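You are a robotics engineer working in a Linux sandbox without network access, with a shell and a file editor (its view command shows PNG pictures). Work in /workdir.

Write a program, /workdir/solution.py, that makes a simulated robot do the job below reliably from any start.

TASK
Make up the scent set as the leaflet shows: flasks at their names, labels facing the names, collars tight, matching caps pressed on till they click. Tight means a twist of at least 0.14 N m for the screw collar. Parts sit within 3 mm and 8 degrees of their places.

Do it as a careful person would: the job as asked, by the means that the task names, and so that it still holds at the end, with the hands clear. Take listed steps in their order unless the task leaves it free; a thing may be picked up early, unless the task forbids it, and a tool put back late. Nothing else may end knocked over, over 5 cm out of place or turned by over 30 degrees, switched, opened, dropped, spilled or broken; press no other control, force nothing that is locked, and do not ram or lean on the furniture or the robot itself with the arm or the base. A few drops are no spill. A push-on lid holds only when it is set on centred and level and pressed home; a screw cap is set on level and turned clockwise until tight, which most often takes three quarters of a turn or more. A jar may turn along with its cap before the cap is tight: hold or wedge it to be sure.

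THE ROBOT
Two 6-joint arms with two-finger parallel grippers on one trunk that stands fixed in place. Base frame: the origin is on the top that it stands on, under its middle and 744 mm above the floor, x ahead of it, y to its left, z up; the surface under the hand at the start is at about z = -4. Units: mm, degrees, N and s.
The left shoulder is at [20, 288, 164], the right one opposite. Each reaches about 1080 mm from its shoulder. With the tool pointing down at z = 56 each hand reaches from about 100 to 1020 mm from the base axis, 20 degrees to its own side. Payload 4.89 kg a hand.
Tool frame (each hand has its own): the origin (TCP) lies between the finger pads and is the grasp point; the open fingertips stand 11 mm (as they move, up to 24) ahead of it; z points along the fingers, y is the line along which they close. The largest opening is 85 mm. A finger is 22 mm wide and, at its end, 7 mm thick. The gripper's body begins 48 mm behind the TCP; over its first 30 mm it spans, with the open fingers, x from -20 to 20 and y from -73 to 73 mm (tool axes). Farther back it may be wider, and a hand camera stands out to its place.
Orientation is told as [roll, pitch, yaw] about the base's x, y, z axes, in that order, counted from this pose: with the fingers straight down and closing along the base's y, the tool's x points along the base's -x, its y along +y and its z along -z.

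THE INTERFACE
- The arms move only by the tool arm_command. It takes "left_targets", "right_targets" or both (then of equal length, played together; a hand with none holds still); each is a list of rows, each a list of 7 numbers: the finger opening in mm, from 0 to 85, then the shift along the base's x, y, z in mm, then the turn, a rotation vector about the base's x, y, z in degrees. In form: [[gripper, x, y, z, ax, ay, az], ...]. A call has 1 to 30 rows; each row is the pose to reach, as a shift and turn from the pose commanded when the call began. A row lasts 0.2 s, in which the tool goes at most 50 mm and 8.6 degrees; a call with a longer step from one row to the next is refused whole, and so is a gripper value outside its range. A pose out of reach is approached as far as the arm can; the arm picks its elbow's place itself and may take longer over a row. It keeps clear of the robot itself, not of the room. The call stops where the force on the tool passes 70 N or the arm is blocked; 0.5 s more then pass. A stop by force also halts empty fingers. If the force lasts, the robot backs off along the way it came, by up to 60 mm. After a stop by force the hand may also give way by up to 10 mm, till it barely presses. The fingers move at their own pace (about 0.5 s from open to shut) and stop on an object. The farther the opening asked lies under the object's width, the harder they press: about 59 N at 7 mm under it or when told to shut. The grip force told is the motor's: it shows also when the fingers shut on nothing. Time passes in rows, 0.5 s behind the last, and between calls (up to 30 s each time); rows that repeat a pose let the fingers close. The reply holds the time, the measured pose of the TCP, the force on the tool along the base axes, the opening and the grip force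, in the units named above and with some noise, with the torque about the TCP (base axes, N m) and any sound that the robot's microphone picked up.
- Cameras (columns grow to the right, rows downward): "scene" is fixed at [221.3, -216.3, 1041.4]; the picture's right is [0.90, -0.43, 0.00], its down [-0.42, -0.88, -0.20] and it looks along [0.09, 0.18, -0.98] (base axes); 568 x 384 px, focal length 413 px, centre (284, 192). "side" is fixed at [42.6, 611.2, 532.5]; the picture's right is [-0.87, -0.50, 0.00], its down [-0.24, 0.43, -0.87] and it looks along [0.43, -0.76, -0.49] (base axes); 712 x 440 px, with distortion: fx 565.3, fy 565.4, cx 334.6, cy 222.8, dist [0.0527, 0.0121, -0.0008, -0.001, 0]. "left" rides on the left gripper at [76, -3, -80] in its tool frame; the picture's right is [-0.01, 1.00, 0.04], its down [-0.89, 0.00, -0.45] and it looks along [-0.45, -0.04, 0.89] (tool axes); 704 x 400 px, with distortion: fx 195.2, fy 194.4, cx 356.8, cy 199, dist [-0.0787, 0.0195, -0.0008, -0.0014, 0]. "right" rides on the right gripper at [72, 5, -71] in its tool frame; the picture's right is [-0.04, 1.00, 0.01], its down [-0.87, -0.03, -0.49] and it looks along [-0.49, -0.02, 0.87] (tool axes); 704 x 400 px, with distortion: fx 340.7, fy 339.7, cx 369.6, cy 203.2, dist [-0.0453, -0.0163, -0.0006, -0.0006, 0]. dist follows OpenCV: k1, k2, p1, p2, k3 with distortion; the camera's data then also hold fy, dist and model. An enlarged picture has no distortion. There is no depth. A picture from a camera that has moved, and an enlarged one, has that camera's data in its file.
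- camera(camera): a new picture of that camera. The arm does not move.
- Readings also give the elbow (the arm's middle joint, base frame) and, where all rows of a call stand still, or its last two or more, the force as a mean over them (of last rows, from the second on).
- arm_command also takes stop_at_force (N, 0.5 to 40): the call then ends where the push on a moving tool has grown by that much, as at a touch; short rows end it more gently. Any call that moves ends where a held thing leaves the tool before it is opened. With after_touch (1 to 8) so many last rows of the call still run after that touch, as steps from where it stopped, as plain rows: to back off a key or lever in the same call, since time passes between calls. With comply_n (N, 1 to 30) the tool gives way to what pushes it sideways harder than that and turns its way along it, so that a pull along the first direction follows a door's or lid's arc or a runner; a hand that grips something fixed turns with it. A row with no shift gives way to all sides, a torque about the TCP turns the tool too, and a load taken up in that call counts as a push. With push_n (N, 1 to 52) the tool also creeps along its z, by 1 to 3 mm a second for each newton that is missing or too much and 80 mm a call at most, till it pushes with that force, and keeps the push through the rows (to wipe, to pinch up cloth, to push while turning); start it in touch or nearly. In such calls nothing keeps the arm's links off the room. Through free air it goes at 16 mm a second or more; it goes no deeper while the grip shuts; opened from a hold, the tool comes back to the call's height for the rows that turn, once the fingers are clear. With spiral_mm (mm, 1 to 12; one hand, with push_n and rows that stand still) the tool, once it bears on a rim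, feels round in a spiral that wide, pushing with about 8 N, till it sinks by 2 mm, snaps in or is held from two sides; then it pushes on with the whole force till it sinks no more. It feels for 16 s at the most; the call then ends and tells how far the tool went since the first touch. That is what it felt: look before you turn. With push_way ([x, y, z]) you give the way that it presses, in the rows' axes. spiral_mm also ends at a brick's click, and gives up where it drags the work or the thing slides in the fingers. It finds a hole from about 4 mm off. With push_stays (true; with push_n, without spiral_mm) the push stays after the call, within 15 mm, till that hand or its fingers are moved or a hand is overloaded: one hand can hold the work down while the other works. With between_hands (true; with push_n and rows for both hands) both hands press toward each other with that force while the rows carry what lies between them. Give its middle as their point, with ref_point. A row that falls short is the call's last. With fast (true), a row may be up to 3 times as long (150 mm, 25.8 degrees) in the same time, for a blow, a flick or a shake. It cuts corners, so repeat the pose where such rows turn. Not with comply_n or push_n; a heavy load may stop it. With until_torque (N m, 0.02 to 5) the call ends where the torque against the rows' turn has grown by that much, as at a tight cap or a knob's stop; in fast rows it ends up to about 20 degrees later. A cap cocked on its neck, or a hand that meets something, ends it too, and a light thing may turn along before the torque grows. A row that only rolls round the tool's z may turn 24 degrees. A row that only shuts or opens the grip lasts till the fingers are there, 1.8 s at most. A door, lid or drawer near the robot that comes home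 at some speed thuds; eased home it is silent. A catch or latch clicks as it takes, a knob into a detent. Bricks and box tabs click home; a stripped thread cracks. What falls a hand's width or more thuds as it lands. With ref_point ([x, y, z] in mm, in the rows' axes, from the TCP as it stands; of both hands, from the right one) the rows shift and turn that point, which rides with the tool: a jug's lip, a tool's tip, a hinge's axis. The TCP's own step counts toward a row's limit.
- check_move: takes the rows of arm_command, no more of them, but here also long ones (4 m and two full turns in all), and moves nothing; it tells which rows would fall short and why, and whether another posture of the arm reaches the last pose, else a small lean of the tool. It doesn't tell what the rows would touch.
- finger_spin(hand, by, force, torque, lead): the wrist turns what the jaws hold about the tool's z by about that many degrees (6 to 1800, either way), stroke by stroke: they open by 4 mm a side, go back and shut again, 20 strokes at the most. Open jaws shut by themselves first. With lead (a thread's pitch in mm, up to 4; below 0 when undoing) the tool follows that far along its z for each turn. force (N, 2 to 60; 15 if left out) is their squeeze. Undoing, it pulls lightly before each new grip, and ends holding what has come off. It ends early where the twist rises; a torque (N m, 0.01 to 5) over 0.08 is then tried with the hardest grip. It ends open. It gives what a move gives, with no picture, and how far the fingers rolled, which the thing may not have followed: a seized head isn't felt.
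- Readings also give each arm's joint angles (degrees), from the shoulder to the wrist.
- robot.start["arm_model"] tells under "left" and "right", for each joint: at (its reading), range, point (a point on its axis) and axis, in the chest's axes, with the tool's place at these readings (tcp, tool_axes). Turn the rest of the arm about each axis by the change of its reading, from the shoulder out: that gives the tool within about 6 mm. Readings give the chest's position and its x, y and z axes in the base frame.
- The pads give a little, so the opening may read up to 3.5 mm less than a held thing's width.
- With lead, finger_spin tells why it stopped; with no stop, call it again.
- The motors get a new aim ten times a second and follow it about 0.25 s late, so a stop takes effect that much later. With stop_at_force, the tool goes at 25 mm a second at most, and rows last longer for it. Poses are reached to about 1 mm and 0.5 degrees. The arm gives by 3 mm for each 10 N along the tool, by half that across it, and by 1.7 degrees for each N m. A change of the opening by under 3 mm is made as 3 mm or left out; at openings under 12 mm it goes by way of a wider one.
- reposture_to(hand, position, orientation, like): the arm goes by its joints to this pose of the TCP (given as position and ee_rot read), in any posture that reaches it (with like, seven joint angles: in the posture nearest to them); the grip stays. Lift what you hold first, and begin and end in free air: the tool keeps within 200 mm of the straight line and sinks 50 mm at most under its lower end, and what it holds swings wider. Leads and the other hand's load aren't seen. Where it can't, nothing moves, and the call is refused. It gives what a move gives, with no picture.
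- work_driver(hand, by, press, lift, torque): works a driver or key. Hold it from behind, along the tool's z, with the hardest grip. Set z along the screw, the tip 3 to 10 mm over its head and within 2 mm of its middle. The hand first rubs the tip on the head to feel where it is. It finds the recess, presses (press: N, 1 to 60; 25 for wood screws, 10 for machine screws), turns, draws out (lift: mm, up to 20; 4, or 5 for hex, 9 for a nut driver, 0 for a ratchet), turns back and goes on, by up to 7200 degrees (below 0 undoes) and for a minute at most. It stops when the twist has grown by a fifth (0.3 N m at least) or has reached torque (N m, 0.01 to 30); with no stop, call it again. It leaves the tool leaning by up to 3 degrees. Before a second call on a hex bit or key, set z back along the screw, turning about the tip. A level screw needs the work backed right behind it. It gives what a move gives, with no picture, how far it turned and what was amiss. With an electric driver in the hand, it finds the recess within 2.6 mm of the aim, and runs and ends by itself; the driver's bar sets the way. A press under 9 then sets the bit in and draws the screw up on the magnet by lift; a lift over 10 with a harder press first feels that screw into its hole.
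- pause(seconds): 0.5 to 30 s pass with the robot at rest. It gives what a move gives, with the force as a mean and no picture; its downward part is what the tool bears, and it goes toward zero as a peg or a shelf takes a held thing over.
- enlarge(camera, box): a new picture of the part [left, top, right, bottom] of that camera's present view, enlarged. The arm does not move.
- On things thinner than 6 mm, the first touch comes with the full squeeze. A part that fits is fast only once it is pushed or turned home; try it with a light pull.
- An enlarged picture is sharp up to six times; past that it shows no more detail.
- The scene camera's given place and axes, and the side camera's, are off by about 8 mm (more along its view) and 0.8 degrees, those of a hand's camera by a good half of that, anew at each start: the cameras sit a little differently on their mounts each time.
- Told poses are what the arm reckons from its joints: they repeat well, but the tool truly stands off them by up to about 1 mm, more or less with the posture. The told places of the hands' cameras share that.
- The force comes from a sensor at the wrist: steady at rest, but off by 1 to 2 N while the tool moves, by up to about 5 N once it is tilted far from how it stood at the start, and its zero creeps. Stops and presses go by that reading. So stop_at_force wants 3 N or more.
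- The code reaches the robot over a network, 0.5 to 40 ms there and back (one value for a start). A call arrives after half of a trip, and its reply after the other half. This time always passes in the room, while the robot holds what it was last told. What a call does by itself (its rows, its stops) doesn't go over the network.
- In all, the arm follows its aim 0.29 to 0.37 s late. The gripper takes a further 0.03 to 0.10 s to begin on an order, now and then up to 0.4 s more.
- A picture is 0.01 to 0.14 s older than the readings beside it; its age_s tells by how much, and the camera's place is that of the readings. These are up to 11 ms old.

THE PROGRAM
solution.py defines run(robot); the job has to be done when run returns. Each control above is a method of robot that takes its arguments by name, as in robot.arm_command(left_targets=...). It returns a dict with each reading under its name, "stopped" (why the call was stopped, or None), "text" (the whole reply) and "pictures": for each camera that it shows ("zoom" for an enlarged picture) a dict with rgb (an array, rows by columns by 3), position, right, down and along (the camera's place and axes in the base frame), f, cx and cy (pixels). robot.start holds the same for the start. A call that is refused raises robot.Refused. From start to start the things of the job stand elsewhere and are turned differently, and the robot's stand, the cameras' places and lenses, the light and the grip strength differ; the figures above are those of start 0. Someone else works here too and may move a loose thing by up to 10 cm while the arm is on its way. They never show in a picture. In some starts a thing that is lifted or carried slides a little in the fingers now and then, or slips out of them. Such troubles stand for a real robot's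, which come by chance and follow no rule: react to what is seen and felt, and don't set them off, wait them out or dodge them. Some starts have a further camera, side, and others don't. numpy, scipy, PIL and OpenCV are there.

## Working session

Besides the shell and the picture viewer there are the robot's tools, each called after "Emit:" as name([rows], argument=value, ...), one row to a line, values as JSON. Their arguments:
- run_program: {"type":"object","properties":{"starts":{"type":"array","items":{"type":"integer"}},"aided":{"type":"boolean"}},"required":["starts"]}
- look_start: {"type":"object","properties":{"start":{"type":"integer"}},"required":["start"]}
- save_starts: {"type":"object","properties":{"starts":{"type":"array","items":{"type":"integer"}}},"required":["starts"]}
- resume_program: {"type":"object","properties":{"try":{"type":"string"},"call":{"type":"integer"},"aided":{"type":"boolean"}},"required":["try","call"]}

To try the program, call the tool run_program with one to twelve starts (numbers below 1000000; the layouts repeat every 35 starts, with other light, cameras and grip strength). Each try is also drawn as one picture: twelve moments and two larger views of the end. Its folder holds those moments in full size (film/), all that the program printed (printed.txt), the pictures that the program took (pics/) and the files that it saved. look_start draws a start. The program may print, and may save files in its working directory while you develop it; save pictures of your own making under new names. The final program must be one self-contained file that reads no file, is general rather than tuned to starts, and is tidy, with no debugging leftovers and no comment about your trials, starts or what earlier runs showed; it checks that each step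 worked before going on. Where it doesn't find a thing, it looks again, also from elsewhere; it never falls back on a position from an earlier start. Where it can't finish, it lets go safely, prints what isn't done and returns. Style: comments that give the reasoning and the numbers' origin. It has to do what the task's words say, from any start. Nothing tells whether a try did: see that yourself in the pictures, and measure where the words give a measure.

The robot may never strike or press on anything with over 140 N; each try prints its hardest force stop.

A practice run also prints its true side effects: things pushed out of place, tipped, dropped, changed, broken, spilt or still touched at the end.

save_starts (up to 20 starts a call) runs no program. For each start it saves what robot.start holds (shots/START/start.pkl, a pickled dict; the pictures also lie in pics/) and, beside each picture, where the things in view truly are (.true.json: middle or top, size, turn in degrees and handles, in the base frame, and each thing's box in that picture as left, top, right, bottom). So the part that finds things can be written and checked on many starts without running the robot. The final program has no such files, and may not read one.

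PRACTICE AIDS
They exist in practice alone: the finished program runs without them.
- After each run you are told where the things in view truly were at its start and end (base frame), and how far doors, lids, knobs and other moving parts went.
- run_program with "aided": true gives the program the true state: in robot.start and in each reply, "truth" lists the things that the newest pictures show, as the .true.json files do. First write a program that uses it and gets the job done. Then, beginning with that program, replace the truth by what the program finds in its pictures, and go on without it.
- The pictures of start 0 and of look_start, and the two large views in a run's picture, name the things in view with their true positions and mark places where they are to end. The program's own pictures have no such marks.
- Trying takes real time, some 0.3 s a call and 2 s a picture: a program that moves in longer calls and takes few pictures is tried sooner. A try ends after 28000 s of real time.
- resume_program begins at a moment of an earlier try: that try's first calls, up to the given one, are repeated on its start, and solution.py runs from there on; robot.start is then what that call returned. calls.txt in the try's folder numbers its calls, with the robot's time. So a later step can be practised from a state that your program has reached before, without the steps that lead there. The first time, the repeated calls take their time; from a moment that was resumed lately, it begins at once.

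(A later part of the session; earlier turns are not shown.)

Emit:
run_program(starts=[184,185,186,187,188,189,190,191,192,193,194,206])

```text
start 184: the program ran to its end; ended at 1530 s after 1106 calls; force stops 0; side effects: none; picture: runs/042_start184/film.png
truly, at the start (base frame, mm): rose flask middle [379.0, 218.0, 37.0], turned 17.0 degrees; spray pump middle [443.0, 216.0, 48.0], turned -97.0 degrees; violet flask middle [254.0, 134.0, 37.0], turned -117.0 degrees; spray pump middle [438.0, 167.0, 48.0], turned -97.0 degrees; lime flask middle [336.0, 124.0, 37.0], turned -62.0 degrees; spray pump middle [432.0, 118.0, 48.0], turned 36.0 degrees; amber flask middle [191.0, 230.0, 26.0], turned 95.0 degrees; spray pump middle [426.0, 69.0, 48.0], turned 148.0 degrees; screw collar middle [204.0, -250.0, 13.0], turned -97.0 degrees; pink flask cap middle [348.0, -410.0, 17.0], turned 139.0 degrees; screw collar middle [415.0, -257.0, 13.0], turned 156.0 degrees; purple flask cap middle [244.0, -354.0, 17.0], turned 144.0 degrees; screw collar middle [273.0, -258.0, 13.0], turned -97.0 degrees; green flask cap middle [177.0, -352.0, 17.0], turned -179.0 degrees; screw collar middle [430.0, -206.0, 13.0], turned 114.0 degrees; orange flask cap middle [342.0, -349.0, 17.0], turned -102.0 degrees
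truly, at the end (base frame, mm): rose flask middle [267.0, 35.0, 47.0], turned -97.0 degrees; spray pump middle [267.0, 34.0, 65.0], turned -112.0 degrees; violet flask middle [259.0, -32.0, 47.0], turned -97.0 degrees; spray pump middle [251.0, -99.0, 65.0], turned -66.0 degrees; lime flask middle [251.0, -99.0, 47.0], turned -97.0 degrees; spray pump middle [244.0, -166.0, 65.0], turned -82.0 degrees; amber flask middle [243.0, -166.0, 47.0], turned -97.0 degrees; spray pump middle [259.0, -32.0, 65.0], turned 130.0 degrees; screw collar middle [259.0, -32.0, 82.0], turned -52.0 degrees; pink flask cap middle [267.0, 35.0, 102.0], turned -56.0 degrees; screw collar middle [251.0, -99.0, 82.0], turned 113.0 degrees; purple flask cap middle [259.0, -32.0, 102.0], turned 154.0 degrees; screw collar middle [267.0, 35.0, 82.0], turned 142.0 degrees; green flask cap middle [251.0, -99.0, 102.0], turned -84.0 degrees; screw collar middle [243.0, -166.0, 82.0], turned -87.0 degrees; orange flask cap middle [243.0, -166.0, 102.0], turned -42.0 degrees

start 185: the program ran to its end; ended at 1182 s after 929 calls; force stops 0; side effects: none; picture: runs/042_start185/film.png
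truly, at the start (base frame, mm): rose flask middle [343.0, 240.0, 40.0], turned 131.0 degrees; spray pump middle [446.0, 217.0, 50.0], turned -74.0 degrees; violet flask middle [281.0, 88.0, 40.0], turned -108.0 degrees; spray pump middle [445.0, 144.0, 50.0], turned -176.0 degrees; lime flask middle [358.0, 90.0, 40.0], turned -53.0 degrees; spray pump middle [447.0, 98.0, 50.0], turned -88.0 degrees; amber flask middle [292.0, 172.0, 40.0], turned -73.0 degrees; spray pump middle [454.0, 25.0, 50.0], turned 125.0 degrees; screw collar middle [288.0, -273.0, 18.0], turned -88.0 degrees; pink flask cap middle [395.0, -245.0, 21.0], turned 144.0 degrees; screw collar middle [485.0, -216.0, 18.0], turned 63.0 degrees; purple flask cap middle [261.0, -359.0, 21.0], turned 148.0 degrees; screw collar middle [353.0, -270.0, 18.0], turned -88.0 degrees; green flask cap middle [456.0, -476.0, 11.0], turned 133.0 degrees; screw collar middle [447.0, -345.0, 18.0], turned 46.0 degrees; orange flask cap middle [364.0, -397.0, 21.0], turned 33.0 degrees
truly, at the end (base frame, mm): rose flask middle [307.0, -1.0, 49.0], turned -88.0 degrees; spray pump middle [313.0, -190.0, 67.0], turned -151.0 degrees; violet flask middle [309.0, -64.0, 49.0], turned -89.0 degrees; spray pump middle [306.0, -1.0, 67.0], turned -85.0 degrees; lime flask middle [311.0, -127.0, 49.0], turned -89.0 degrees; spray pump middle [308.0, -64.0, 67.0], turned -74.0 degrees; amber flask middle [312.0, -190.0, 49.0], turned -89.0 degrees; spray pump middle [311.0, -127.0, 67.0], turned 142.0 degrees; screw collar middle [309.0, -64.0, 82.0], turned 63.0 degrees; pink flask cap middle [307.0, -1.0, 101.0], turned -170.0 degrees; screw collar middle [311.0, -127.0, 82.0], turned -84.0 degrees; purple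 flask cap middle [309.0, -64.0, 101.0], turned -119.0 degrees; screw collar middle [312.0, -190.0, 82.0], turned 109.0 degrees; green flask cap middle [311.0, -127.0, 101.0], turned -107.0 degrees; screw collar middle [307.0, -1.0, 82.0], turned -73.0 degrees; orange flask cap middle [312.0, -190.0, 101.0], turned 93.0 degrees

start 186: the program ran to its end; ended at 1466 s after 1161 calls; force stops 0; side effects: none; picture: runs/042_start186/film.png
truly, at the start (base frame, mm): rose flask middle [281.0, 424.0, 40.0], turned 172.0 degrees; spray pump middle [415.0, 417.0, 50.0], turned 177.0 degrees; violet flask middle [251.0, 297.0, 40.0], turned -104.0 degrees; spray pump middle [420.0, 368.0, 50.0], turned -43.0 degrees; lime flask middle [332.0, 305.0, 40.0], turned -49.0 degrees; spray pump middle [425.0, 320.0, 50.0], turned -84.0 degrees; amber flask middle [220.0, 439.0, 40.0], turned -91.0 degrees; spray pump middle [430.0, 271.0, 50.0], turned 60.0 degrees; screw collar middle [286.0, -82.0, 16.0], turned -84.0 degrees; pink flask cap middle [394.0, -62.0, 20.0], turned 125.0 degrees; screw collar middle [310.0, -189.0, 16.0], turned 73.0 degrees; purple flask cap middle [442.0, -189.0, 20.0], turned 26.0 degrees; screw collar middle [464.0, 10.0, 16.0], turned -168.0 degrees; green flask cap middle [424.0, -278.0, 9.0], turned -143.0 degrees; screw collar middle [369.0, -182.0, 16.0], turned -7.0 degrees; orange flask cap middle [440.0, -79.0, 20.0], turned 155.0 degrees
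truly, at the end (base frame, mm): rose flask middle [284.0, 205.0, 49.0], turned -84.0 degrees; spray pump middle [299.0, 73.0, 68.0], turned 59.0 degrees; violet flask middle [292.0, 139.0, 49.0], turned -85.0 degrees; spray pump middle [285.0, 204.0, 68.0], turned 2.0 degrees; lime flask middle [298.0, 72.0, 49.0], turned -84.0 degrees; spray pump middle [305.0, 7.0, 68.0], turned -61.0 degrees; amber flask middle [305.0, 7.0, 49.0], turned -84.0 degrees; spray pump middle [291.0, 138.0, 68.0], turned -19.0 degrees; screw collar middle [298.0, 72.0, 84.0], turned -126.0 degrees; pink flask cap middle [284.0, 205.0, 104.0], turned 156.0 degrees; purple flask cap middle [292.0, 139.0, 104.0], turned 41.0 degrees; screw collar middle [305.0, 7.0, 84.0], turned -106.0 degrees; green flask cap middle [298.0, 72.0, 104.0], turned -22.0 degrees; screw collar middle [292.0, 139.0, 84.0], turned 40.0 degrees; orange flask cap middle [305.0, 7.0, 104.0], turned 170.0 degrees; scent set leaflet middle [624.0, 181.0, 127.0], turned -86.0 degrees
violet flask: the left arm stopped in row 5 (left hand): the held thing left the tool; the commanded pose is now the measured one
violet flask: the left hand finds no flask that it can get at

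start 187: the program ran to its end; ended at 1372 s after 893 calls; force stops 0; side effects: none; picture: runs/042_start187/film.png
truly, at the start (base frame, mm): rose flask middle [298.0, 349.0, 37.0], turned -32.0 degrees; spray pump middle [434.0, 317.0, 48.0], turned 155.0 degrees; violet flask middle [265.0, 202.0, 37.0], turned -106.0 degrees; spray pump middle [438.0, 268.0, 48.0], turned 102.0 degrees; lime flask middle [347.0, 208.0, 37.0], turned -51.0 degrees; spray pump middle [441.0, 219.0, 48.0], turned 80.0 degrees; amber flask middle [156.0, 293.0, 26.0], turned 61.0 degrees; spray pump middle [445.0, 171.0, 48.0], turned -87.0 degrees; screw collar middle [287.0, -180.0, 13.0], turned -86.0 degrees; pink flask cap middle [374.0, -287.0, 18.0], turned -112.0 degrees; screw collar middle [458.0, -117.0, 13.0], turned 140.0 degrees; purple flask cap middle [275.0, -265.0, 18.0], turned 75.0 degrees; screw collar middle [356.0, -175.0, 13.0], turned -86.0 degrees; green flask cap middle [406.0, -380.0, 7.0], turned 149.0 degrees; screw collar middle [474.0, -158.0, 13.0], turned -81.0 degrees; orange flask cap middle [452.0, -299.0, 18.0], turned 30.0 degrees
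truly, at the end (base frame, mm): rose flask middle [296.0, 109.0, 47.0], turned -86.0 degrees; spray pump middle [309.0, -92.0, 66.0], turned 170.0 degrees; violet flask middle [301.0, 42.0, 47.0], turned -86.0 degrees; spray pump middle [300.0, 43.0, 66.0], turned 130.0 degrees; lime flask middle [305.0, -25.0, 47.0], turned -86.0 degrees; spray pump middle [305.0, -25.0, 66.0], turned 64.0 degrees; amber flask middle [310.0, -92.0, 47.0], turned -86.0 degrees; spray pump middle [296.0, 109.0, 66.0], turned -87.0 degrees; screw collar middle [296.0, 109.0, 82.0], turned 54.0 degrees; pink flask cap middle [296.0, 109.0, 102.0], turned -7.0 degrees; screw collar middle [305.0, -25.0, 82.0], turned -20.0 degrees; purple flask cap middle [301.0, 42.0, 102.0], turned 120.0 degrees; screw collar middle [301.0, 42.0, 82.0], turned 82.0 degrees; green flask cap middle [305.0, -25.0, 102.0], turned -95.0 degrees; screw collar middle [310.0, -92.0, 82.0], turned 135.0 degrees; orange flask cap middle [310.0, -92.0, 102.0], turned 60.0 degrees

start 188: the program ran to its end; ended at 1525 s after 1251 calls; force stops 0; side effects: none; picture: runs/042_start188/film.png
truly, at the start (base frame, mm): rose flask middle [351.0, 340.0, 35.0], turned 110.0 degrees; spray pump middle [435.0, 299.0, 46.0], turned -87.0 degrees; violet flask middle [275.0, 288.0, 35.0], turned -47.0 degrees; spray pump middle [438.0, 251.0, 46.0], turned 107.0 degrees; lime flask middle [347.0, 193.0, 35.0], turned -52.0 degrees; spray pump middle [441.0, 203.0, 46.0], turned -87.0 degrees; amber flask middle [229.0, 314.0, 35.0], turned -115.0 degrees; spray pump middle [443.0, 155.0, 46.0], turned -113.0 degrees; screw collar middle [284.0, -187.0, 12.0], turned -87.0 degrees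; pink flask cap middle [448.0, -308.0, 16.0], turned 178.0 degrees; screw collar middle [246.0, -279.0, 12.0], turned 8.0 degrees; purple flask cap middle [422.0, -56.0, 16.0], turned -111.0 degrees; screw collar middle [351.0, -184.0, 12.0], turned -87.0 degrees; green flask cap middle [461.0, -187.0, 16.0], turned -74.0 degrees; screw collar middle [355.0, -246.0, 12.0], turned -87.0 degrees; orange flask cap middle [437.0, -256.0, 16.0], turned 90.0 degrees
truly, at the end (base frame, mm): rose flask middle [297.0, 96.0, 45.0], turned -87.0 degrees; spray pump middle [297.0, 96.0, 63.0], turned -56.0 degrees; violet flask middle [300.0, 30.0, 45.0], turned -87.0 degrees; spray pump middle [305.0, -35.0, 63.0], turned 4.0 degrees; lime flask middle [304.0, -35.0, 45.0], turned -87.0 degrees; spray pump middle [308.0, -101.0, 63.0], turned -103.0 degrees; amber flask middle [307.0, -101.0, 45.0], turned -88.0 degrees; spray pump middle [300.0, 29.0, 63.0], turned -39.0 degrees; screw collar middle [304.0, -35.0, 79.0], turned -97.0 degrees; pink flask cap middle [297.0, 96.0, 99.0], turned -166.0 degrees; screw collar middle [297.0, 96.0, 79.0], turned 26.0 degrees; purple flask cap middle [300.0, 30.0, 99.0], turned -96.0 degrees; screw collar middle [307.0, -101.0, 79.0], turned -93.0 degrees; green flask cap middle [304.0, -35.0, 99.0], turned -59.0 degrees; screw collar middle [300.0, 30.0, 79.0], turned 2.0 degrees; orange flask cap middle [307.0, -101.0, 99.0], turned 105.0 degrees
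amber flask: the left arm stopped in row 6 (left hand): the held thing left the tool; the commanded pose is now the measured one
amber flask: the left arm stopped in row 7 (left hand): the held thing left the tool; the commanded pose is now the measured one
amber flask: the left arm stopped in row 6 (left hand): the held thing left the tool; the commanded pose is now the measured one

start 189: the program ran to its end; ended at 1453 s after 1095 calls; force stops 0; side effects: none; picture: runs/042_start189/film.png
truly, at the start (base frame, mm): rose flask middle [403.0, 269.0, 43.0], turned -151.0 degrees; spray pump middle [477.0, 223.0, 54.0], turned 141.0 degrees; violet flask middle [291.0, 142.0, 43.0], turned -117.0 degrees; spray pump middle [472.0, 174.0, 54.0], turned 147.0 degrees; lime flask middle [371.0, 132.0, 43.0], turned -62.0 degrees; spray pump middle [466.0, 126.0, 54.0], turned 90.0 degrees; amber flask middle [227.0, 302.0, 33.0], turned 72.0 degrees; spray pump middle [460.0, 77.0, 54.0], turned 13.0 degrees; screw collar middle [241.0, -236.0, 20.0], turned -97.0 degrees; pink flask cap middle [375.0, -329.0, 24.0], turned 78.0 degrees; screw collar middle [471.0, -161.0, 20.0], turned -145.0 degrees; purple flask cap middle [400.0, -217.0, 24.0], turned 65.0 degrees; screw collar middle [308.0, -244.0, 20.0], turned -97.0 degrees; green flask cap middle [346.0, -457.0, 12.0], turned 13.0 degrees; screw collar middle [297.0, -346.0, 20.0], turned -158.0 degrees; orange flask cap middle [217.0, -334.0, 24.0], turned -110.0 degrees
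truly, at the end (base frame, mm): rose flask middle [303.0, 44.0, 53.0], turned -98.0 degrees; spray pump middle [279.0, -154.0, 72.0], turned 42.0 degrees; violet flask middle [295.0, -22.0, 53.0], turned -98.0 degrees; spray pump middle [303.0, 44.0, 72.0], turned -168.0 degrees; lime flask middle [288.0, -87.0, 53.0], turned -97.0 degrees; spray pump middle [288.0, -87.0, 72.0], turned -8.0 degrees; amber flask middle [279.0, -153.0, 53.0], turned -98.0 degrees; spray pump middle [295.0, -21.0, 72.0], turned 27.0 degrees; screw collar middle [288.0, -87.0, 88.0], turned -17.0 degrees; pink flask cap middle [303.0, 44.0, 108.0], turned 137.0 degrees; screw collar middle [279.0, -153.0, 88.0], turned 87.0 degrees; purple flask cap middle [295.0, -22.0, 108.0], turned 95.0 degrees; screw collar middle [295.0, -22.0, 88.0], turned -33.0 degrees; green flask cap middle [288.0, -87.0, 108.0], turned 117.0 degrees; screw collar middle [303.0, 44.0, 88.0], turned -5.0 degrees; orange flask cap middle [279.0, -153.0, 108.0], turned -51.0 degrees
lime cap: the cap has not clicked

start 190: the program ran to its end; ended at 1262 s after 954 calls; force stops 0; side effects: none; picture: runs/042_start190/film.png
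truly, at the start (base frame, mm): rose flask middle [278.0, 269.0, 38.0], turned -160.0 degrees; spray pump middle [456.0, 220.0, 48.0], turned -95.0 degrees; violet flask middle [282.0, 137.0, 38.0], turned -115.0 degrees; spray pump middle [452.0, 174.0, 48.0], turned 139.0 degrees; lime flask middle [358.0, 131.0, 38.0], turned -60.0 degrees; spray pump middle [448.0, 128.0, 48.0], turned 29.0 degrees; amber flask middle [378.0, 257.0, 38.0], turned 109.0 degrees; spray pump middle [444.0, 82.0, 48.0], turned 27.0 degrees; screw collar middle [247.0, -222.0, 16.0], turned -95.0 degrees; pink flask cap middle [382.0, -275.0, 20.0], turned 148.0 degrees; screw collar middle [277.0, -355.0, 16.0], turned 104.0 degrees; purple flask cap middle [408.0, -310.0, 20.0], turned 106.0 degrees; screw collar middle [311.0, -227.0, 16.0], turned -95.0 degrees; green flask cap middle [335.0, -428.0, 9.0], turned 48.0 degrees; screw collar middle [306.0, -287.0, 16.0], turned -95.0 degrees; orange flask cap middle [414.0, -142.0, 20.0], turned 8.0 degrees
truly, at the end (base frame, mm): rose flask middle [297.0, 46.0, 47.0], turned -95.0 degrees; spray pump middle [291.0, -16.0, 65.0], turned -36.0 degrees; violet flask middle [291.0, -17.0, 47.0], turned -95.0 degrees; spray pump middle [285.0, -80.0, 65.0], turned 169.0 degrees; lime flask middle [286.0, -80.0, 47.0], turned -95.0 degrees; spray pump middle [279.0, -142.0, 65.0], turned 77.0 degrees; amber flask middle [280.0, -142.0, 47.0], turned -95.0 degrees; spray pump middle [297.0, 45.0, 65.0], turned 58.0 degrees; screw collar middle [291.0, -17.0, 80.0], turned -50.0 degrees; pink flask cap middle [297.0, 46.0, 99.0], turned -137.0 degrees; screw collar middle [280.0, -142.0, 80.0], turned -143.0 degrees; purple flask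 cap middle [291.0, -17.0, 99.0], turned 151.0 degrees; screw collar middle [286.0, -80.0, 80.0], turned -26.0 degrees; green flask cap middle [286.0, -80.0, 99.0], turned 168.0 degrees; screw collar middle [297.0, 46.0, 80.0], turned 65.0 degrees; orange flask cap middle [280.0, -142.0, 99.0], turned 23.0 degrees
rose collar: the fingers, 0 mm apart, don't hold the collar

start 191: the program ran to its end; ended at 1281 s after 935 calls; force stops 0; side effects: none; picture: runs/042_start191/film.png
truly, at the start (base frame, mm): rose flask middle [281.0, 492.0, 16.0], turned -87.0 degrees; spray pump middle [406.0, 399.0, 54.0], turned -86.0 degrees; violet flask middle [243.0, 287.0, 44.0], turned -106.0 degrees; spray pump middle [410.0, 351.0, 54.0], turned -86.0 degrees; lime flask middle [322.0, 292.0, 44.0], turned -51.0 degrees; spray pump middle [413.0, 304.0, 54.0], turned -39.0 degrees; amber flask middle [215.0, 391.0, 44.0], turned 50.0 degrees; spray pump middle [417.0, 256.0, 54.0], turned -129.0 degrees; screw collar middle [264.0, -83.0, 21.0], turned -86.0 degrees; pink flask cap middle [445.0, -70.0, 25.0], turned 133.0 degrees; screw collar middle [256.0, -177.0, 21.0], turned -137.0 degrees; purple flask cap middle [425.0, -147.0, 25.0], turned 166.0 degrees; screw collar middle [331.0, -79.0, 21.0], turned -86.0 degrees; green flask cap middle [385.0, -269.0, 14.0], turned 31.0 degrees; screw collar middle [369.0, -18.0, 21.0], turned -176.0 degrees; orange flask cap middle [327.0, -183.0, 25.0], turned 133.0 degrees
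truly, at the end (base frame, mm): rose flask middle [274.0, 196.0, 53.0], turned -88.0 degrees; spray pump middle [278.0, 67.0, 71.0], turned 151.0 degrees; violet flask middle [277.0, 131.0, 53.0], turned -88.0 degrees; spray pump middle [277.0, 131.0, 71.0], turned -61.0 degrees; lime flask middle [279.0, 67.0, 53.0], turned -88.0 degrees; spray pump middle [281.0, 2.0, 71.0], turned -11.0 degrees; amber flask middle [281.0, 2.0, 53.0], turned -88.0 degrees; spray pump middle [274.0, 196.0, 71.0], turned 172.0 degrees; screw collar middle [277.0, 131.0, 87.0], turned -15.0 degrees; pink flask cap middle [274.0, 196.0, 107.0], turned -167.0 degrees; purple flask cap middle [277.0, 131.0, 107.0], turned -164.0 degrees; screw collar middle [279.0, 67.0, 87.0], turned 10.0 degrees; green flask cap middle [279.0, 67.0, 107.0], turned 165.0 degrees; screw collar middle [281.0, 2.0, 87.0], turned 0.0 degrees; orange flask cap middle [281.0, 2.0, 107.0], turned 163.0 degrees; scent set leaflet middle [599.0, 115.0, 133.0], turned -85.0 degrees

start 192: the program ran to its end; ended at 1279 s after 999 calls; force stops 0; side effects: none; picture: runs/042_start192/film.png
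truly, at the start (base frame, mm): rose flask middle [199.0, 108.0, 36.0], turned 174.0 degrees; spray pump middle [404.0, 109.0, 46.0], turned -116.0 degrees; violet flask middle [242.0, -13.0, 36.0], turned -103.0 degrees; spray pump middle [410.0, 60.0, 46.0], turned -83.0 degrees; lime flask middle [322.0, -4.0, 36.0], turned -48.0 degrees; spray pump middle [415.0, 12.0, 46.0], turned -1.0 degrees; amber flask middle [263.0, 118.0, 36.0], turned -85.0 degrees; spray pump middle [431.0, -64.0, 46.0], turned -129.0 degrees; screw collar middle [281.0, -391.0, 12.0], turned -83.0 degrees; pink flask cap middle [395.0, -429.0, 16.0], turned 97.0 degrees; screw collar middle [258.0, -502.0, 12.0], turned 171.0 degrees; purple flask cap middle [439.0, -360.0, 16.0], turned -158.0 degrees; screw collar middle [348.0, -383.0, 12.0], turned -83.0 degrees; green flask cap middle [408.0, -528.0, 16.0], turned -37.0 degrees; screw collar middle [356.0, -446.0, 12.0], turned -83.0 degrees; orange flask cap middle [388.0, -261.0, 16.0], turned -131.0 degrees
truly, at the end (base frame, mm): rose flask middle [277.0, -105.0, 45.0], turned -83.0 degrees; spray pump middle [285.0, -171.0, 64.0], turned -147.0 degrees; violet flask middle [284.0, -170.0, 45.0], turned -84.0 degrees; spray pump middle [276.0, -105.0, 64.0], turned -112.0 degrees; lime flask middle [292.0, -236.0, 45.0], turned -83.0 degrees; spray pump middle [292.0, -236.0, 64.0], turned -30.0 degrees; amber flask middle [300.0, -303.0, 45.0], turned -84.0 degrees; spray pump middle [299.0, -302.0, 64.0], turned -161.0 degrees; screw collar middle [284.0, -170.0, 80.0], turned -118.0 degrees; pink flask cap middle [277.0, -105.0, 100.0], turned 178.0 degrees; screw collar middle [277.0, -105.0, 80.0], turned -118.0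 degrees; purple flask cap middle [284.0, -170.0, 100.0], turned -128.0 degrees; screw collar middle [300.0, -303.0, 80.0], turned -82.0 degrees; green flask cap middle [292.0, -236.0, 100.0], turned -7.0 degrees; screw collar middle [292.0, -236.0, 80.0], turned 23.0 degrees; orange flask cap middle [300.0, -303.0, 100.0], turned -85.0 degrees

start 193: the program ran to its end; ended at 1372 s after 1125 calls; force stops 0; side effects: none; picture: runs/042_start193/film.png
truly, at the start (base frame, mm): rose flask middle [326.0, 204.0, 35.0], turned 47.0 degrees; spray pump middle [415.0, 147.0, 46.0], turned -25.0 degrees; violet flask middle [241.0, 41.0, 35.0], turned -109.0 degrees; spray pump middle [416.0, 98.0, 46.0], turned -89.0 degrees; lime flask middle [322.0, 43.0, 35.0], turned -54.0 degrees; spray pump middle [417.0, 49.0, 46.0], turned -89.0 degrees; amber flask middle [152.0, 170.0, 25.0], turned 177.0 degrees; spray pump middle [418.0, 0.0, 46.0], turned -89.0 degrees; screw collar middle [243.0, -340.0, 12.0], turned -89.0 degrees; pink flask cap middle [394.0, -477.0, 16.0], turned 118.0 degrees; screw collar middle [214.0, -440.0, 12.0], turned 53.0 degrees; purple flask cap middle [287.0, -424.0, 16.0], turned 31.0 degrees; screw collar middle [343.0, -323.0, 12.0], turned 10.0 degrees; green flask cap middle [377.0, -183.0, 16.0], turned 122.0 degrees; screw collar middle [371.0, -375.0, 12.0], turned -49.0 degrees; orange flask cap middle [427.0, -286.0, 16.0], turned 17.0 degrees
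truly, at the end (base frame, mm): rose flask middle [267.0, -54.0, 45.0], turned -89.0 degrees; spray pump middle [267.0, -120.0, 64.0], turned -40.0 degrees; violet flask middle [268.0, -120.0, 45.0], turned -90.0 degrees; spray pump middle [269.0, -187.0, 64.0], turned -164.0 degrees; lime flask middle [269.0, -187.0, 45.0], turned -89.0 degrees; spray pump middle [270.0, -253.0, 64.0], turned 0.0 degrees; amber flask middle [271.0, -254.0, 45.0], turned -89.0 degrees; spray pump middle [267.0, -54.0, 64.0], turned -71.0 degrees; screw collar middle [267.0, -54.0, 80.0], turned -102.0 degrees; pink flask cap middle [267.0, -54.0, 100.0], turned -167.0 degrees; screw collar middle [271.0, -254.0, 80.0], turned -116.0 degrees; purple flask cap middle [268.0, -120.0, 100.0], turned 116.0 degrees; screw collar middle [269.0, -187.0, 80.0], turned -131.0 degrees; green flask cap middle [269.0, -187.0, 100.0], turned 92.0 degrees; screw collar middle [268.0, -120.0, 80.0], turned 170.0 degrees; orange flask cap middle [271.0, -254.0, 100.0], turned 31.0 degrees
rose collar: the fingers, 0 mm apart, don't hold the collar

start 194: the program ran to its end; ended at 1499 s after 1097 calls; force stops 0; side effects: none; picture: runs/042_start194/film.png
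truly, at the start (base frame, mm): rose flask middle [282.0, 316.0, 43.0], turned 9.0 degrees; spray pump middle [431.0, 301.0, 54.0], turned -26.0 degrees; violet flask middle [258.0, 190.0, 43.0], turned -107.0 degrees; spray pump middle [433.0, 252.0, 54.0], turned -87.0 degrees; lime flask middle [340.0, 193.0, 43.0], turned -52.0 degrees; spray pump middle [435.0, 202.0, 54.0], turned 143.0 degrees; amber flask middle [208.0, 299.0, 43.0], turned 112.0 degrees; spray pump middle [437.0, 153.0, 54.0], turned -172.0 degrees; screw collar middle [270.0, -194.0, 20.0], turned -87.0 degrees; pink flask cap middle [444.0, -85.0, 24.0], turned 2.0 degrees; screw collar middle [392.0, -278.0, 20.0], turned -142.0 degrees; purple flask cap middle [262.0, -329.0, 24.0], turned 50.0 degrees; screw collar middle [339.0, -191.0, 20.0], turned -87.0 degrees; green flask cap middle [435.0, -360.0, 24.0], turned -177.0 degrees; screw collar middle [342.0, -254.0, 20.0], turned -87.0 degrees; orange flask cap middle [400.0, -188.0, 24.0], turned 10.0 degrees
truly, at the end (base frame, mm): rose flask middle [287.0, 95.0, 53.0], turned -88.0 degrees; spray pump middle [296.0, -105.0, 72.0], turned -42.0 degrees; violet flask middle [289.0, 28.0, 53.0], turned -88.0 degrees; spray pump middle [290.0, 28.0, 72.0], turned -57.0 degrees; lime flask middle [293.0, -39.0, 53.0], turned -88.0 degrees; spray pump middle [292.0, -39.0, 72.0], turned 128.0 degrees; amber flask middle [295.0, -105.0, 53.0], turned -87.0 degrees; spray pump middle [287.0, 95.0, 72.0], turned -104.0 degrees; screw collar middle [289.0, 28.0, 88.0], turned -115.0 degrees; pink flask cap middle [287.0, 95.0, 109.0], turned 32.0 degrees; screw collar middle [287.0, 95.0, 88.0], turned -48.0 degrees; purple flask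 cap middle [289.0, 28.0, 109.0], turned 160.0 degrees; screw collar middle [295.0, -105.0, 88.0], turned -144.0 degrees; green flask cap middle [293.0, -39.0, 109.0], turned -92.0 degrees; screw collar middle [293.0, -39.0, 88.0], turned -38.0 degrees; orange flask cap middle [295.0, -105.0, 109.0], turned 28.0 degrees
violet cap: the fingers, 0 mm apart, don't hold the cap
lime cap: the right arm stopped in row 16 (right hand): the held thing left the tool; the commanded pose is now the measured one

start 206: the program ran to its end; ended at 1479 s after 1146 calls; force stops 0; side effects: none; picture: runs/042_start206/film.png
truly, at the start (base frame, mm): rose flask middle [262.0, 504.0, 10.0], turned -172.0 degrees; spray pump middle [419.0, 419.0, 49.0], turned 47.0 degrees; violet flask middle [159.0, 381.0, 27.0], turned -69.0 degrees; spray pump middle [423.0, 371.0, 49.0], turned -85.0 degrees; lime flask middle [334.0, 310.0, 38.0], turned -50.0 degrees; spray pump middle [427.0, 323.0, 49.0], turned 129.0 degrees; amber flask middle [214.0, 407.0, 38.0], turned 22.0 degrees; spray pump middle [430.0, 275.0, 49.0], turned -85.0 degrees; screw collar middle [280.0, -71.0, 15.0], turned -85.0 degrees; pink flask cap middle [442.0, -164.0, 19.0], turned 106.0 degrees; screw collar middle [433.0, 78.0, 15.0], turned 85.0 degrees; purple flask cap middle [278.0, -168.0, 19.0], turned 103.0 degrees; screw collar middle [347.0, -65.0, 15.0], turned -85.0 degrees; green flask cap middle [424.0, -105.0, 19.0], turned -174.0 degrees; screw collar middle [352.0, -128.0, 15.0], turned -85.0 degrees; orange flask cap middle [391.0, 54.0, 19.0], turned -121.0 degrees
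truly, at the end (base frame, mm): rose flask middle [286.0, 213.0, 48.0], turned -85.0 degrees; spray pump middle [296.0, 82.0, 66.0], turned -70.0 degrees; violet flask middle [291.0, 147.0, 48.0], turned -86.0 degrees; spray pump middle [291.0, 147.0, 66.0], turned -85.0 degrees; lime flask middle [296.0, 82.0, 48.0], turned -85.0 degrees; spray pump middle [302.0, 16.0, 66.0], turned 115.0 degrees; amber flask middle [302.0, 16.0, 48.0], turned -85.0 degrees; spray pump middle [286.0, 212.0, 66.0], turned -168.0 degrees; screw collar middle [286.0, 213.0, 82.0], turned -115.0 degrees; pink flask cap middle [286.0, 213.0, 102.0], turned -74.0 degrees; screw collar middle [296.0, 82.0, 82.0], turned 86.0 degrees; purple flask cap middle [291.0, 147.0, 102.0], turned -166.0 degrees; screw collar middle [302.0, 16.0, 82.0], turned -159.0 degrees; green flask cap middle [296.0, 82.0, 102.0], turned -159.0 degrees; screw collar middle [291.0, 147.0, 82.0], turned -84.0 degrees; orange flask cap middle [302.0, 16.0, 102.0], turned -136.0 degrees
```

```bash
cd /workdir && md5sum solution.py && ls runs | tail -15 && ls runs/042_start186 runs/042_start186/film
```

```text
c281dec20ebccb1bbb50af04ffd92343  solution.py
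041_start182
041_start183
041_start66
042_start184
042_start185
042_start186
042_start187
042_start188
042_start189
042_start190
042_start191
042_start192
042_start193
042_start194
042_start206
runs/042_start186:
calls.txt
film
film.png
pics
printed.txt
solution.py

runs/042_start186/film:
00_0s.png
01_40s.png
02_87s.png
03_128s.png
04_188s.png
05_317s.png
06_446s.png
07_696s.png
08_846s.png
09_1036s.png
10_1320s.png
11_1466s.png
```

View /workdir/runs/042_start186/film.png

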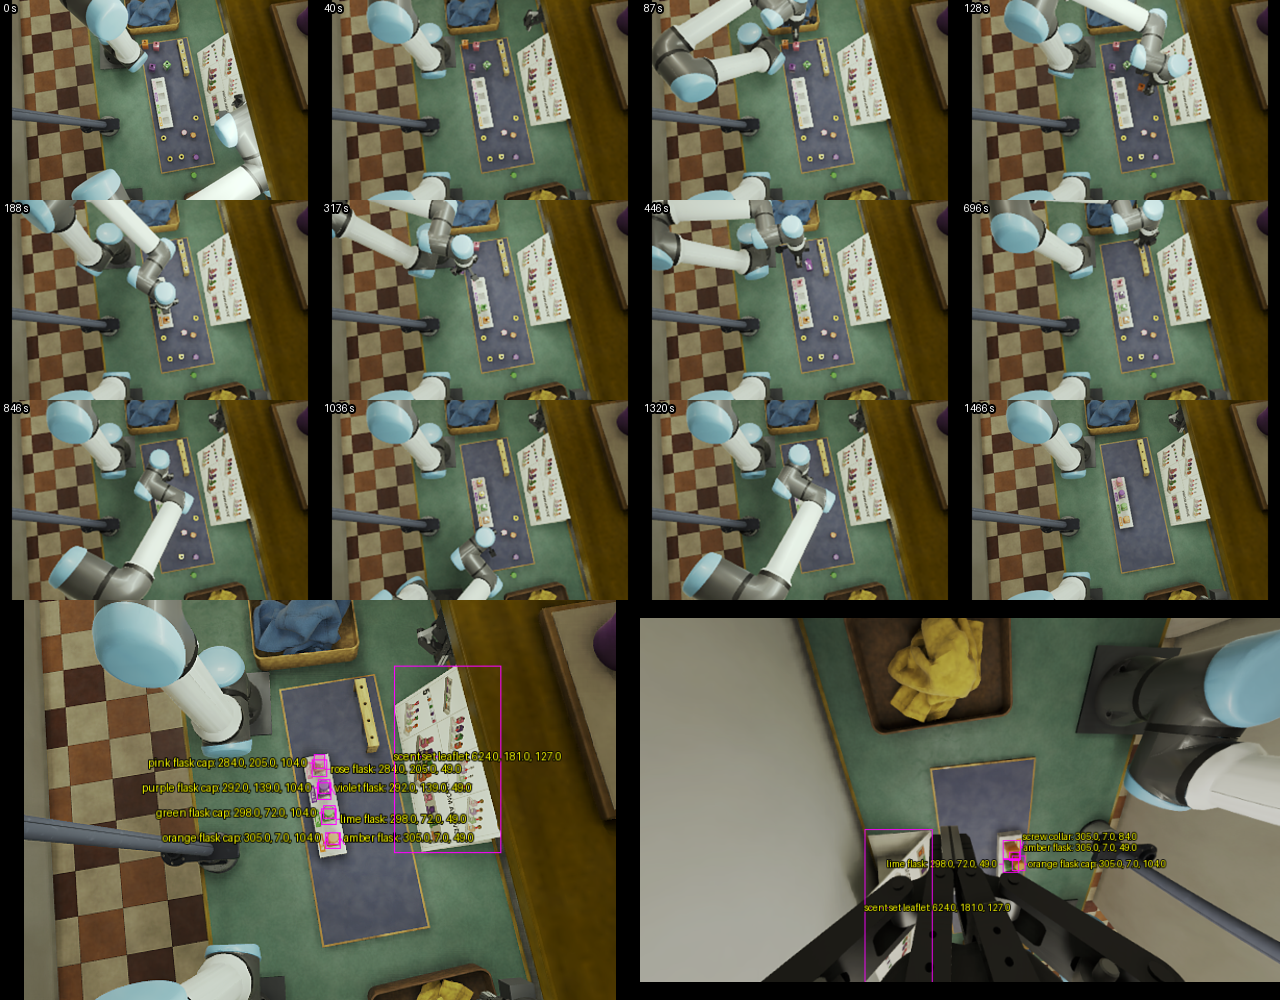

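View /workdir/runs/042_start191/film.png

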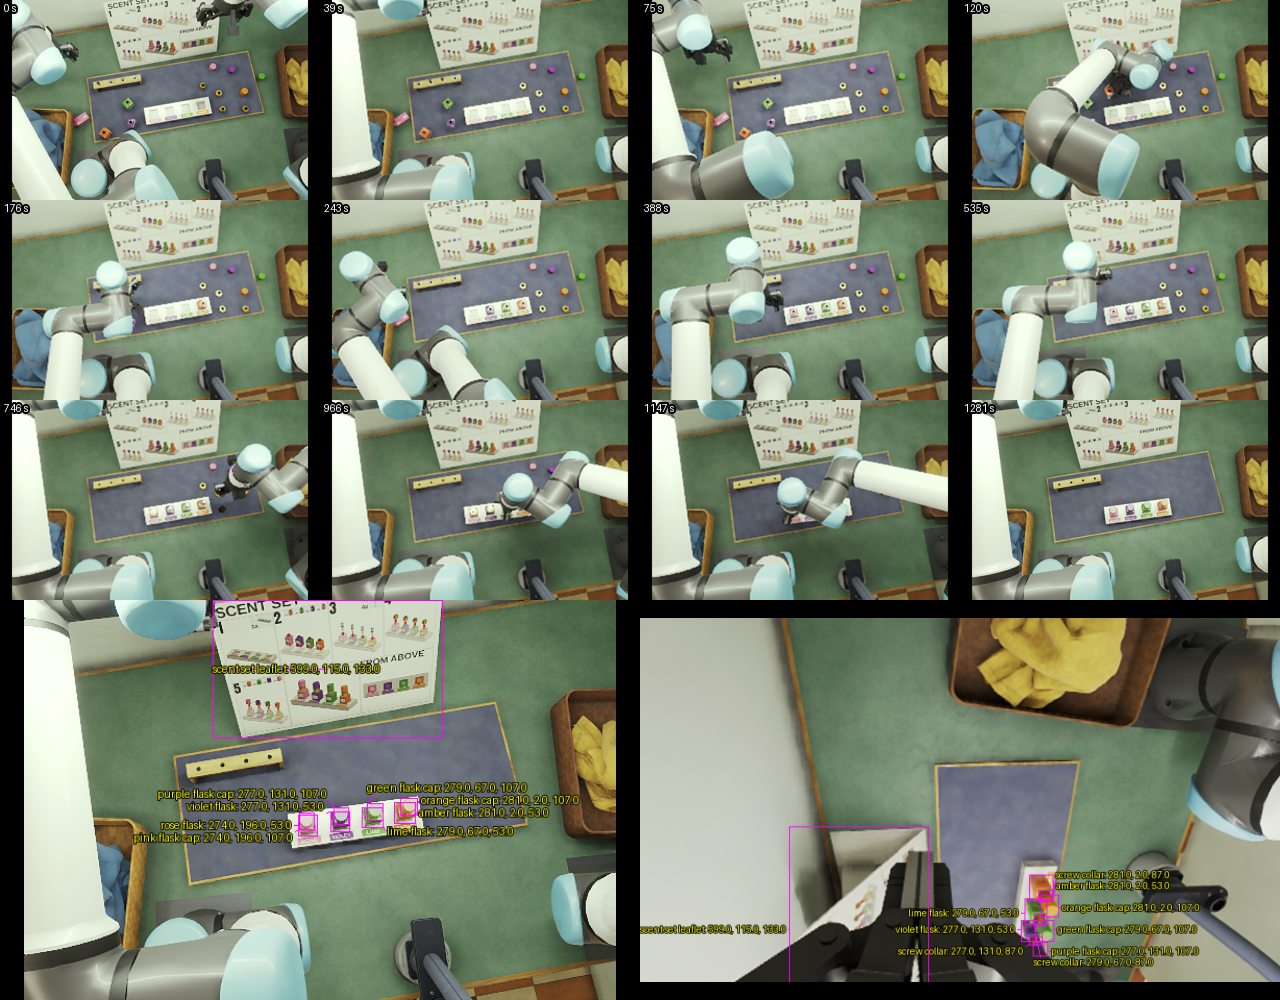

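```bash
cd /workdir && for s in 186 191; do echo == $s; cat runs/042_start$s/printed.txt | tail -40; ls runs/042_start$s/pics | tail -8; done
```

```text
== 186
violet flask: the left arm stopped in row 5 (left hand): the held thing left the tool; the commanded pose is now the measured one
violet flask: the left hand finds no flask that it can get at
988_zoom.json
988_zoom.png
989_zoom.json
989_zoom.png
993_zoom.json
993_zoom.png
994_zoom.json
994_zoom.png
== 191
968_zoom.json
968_zoom.png
971_zoom.json
971_zoom.png
974_zoom.json
974_zoom.png
988_zoom.json
988_zoom.png
```

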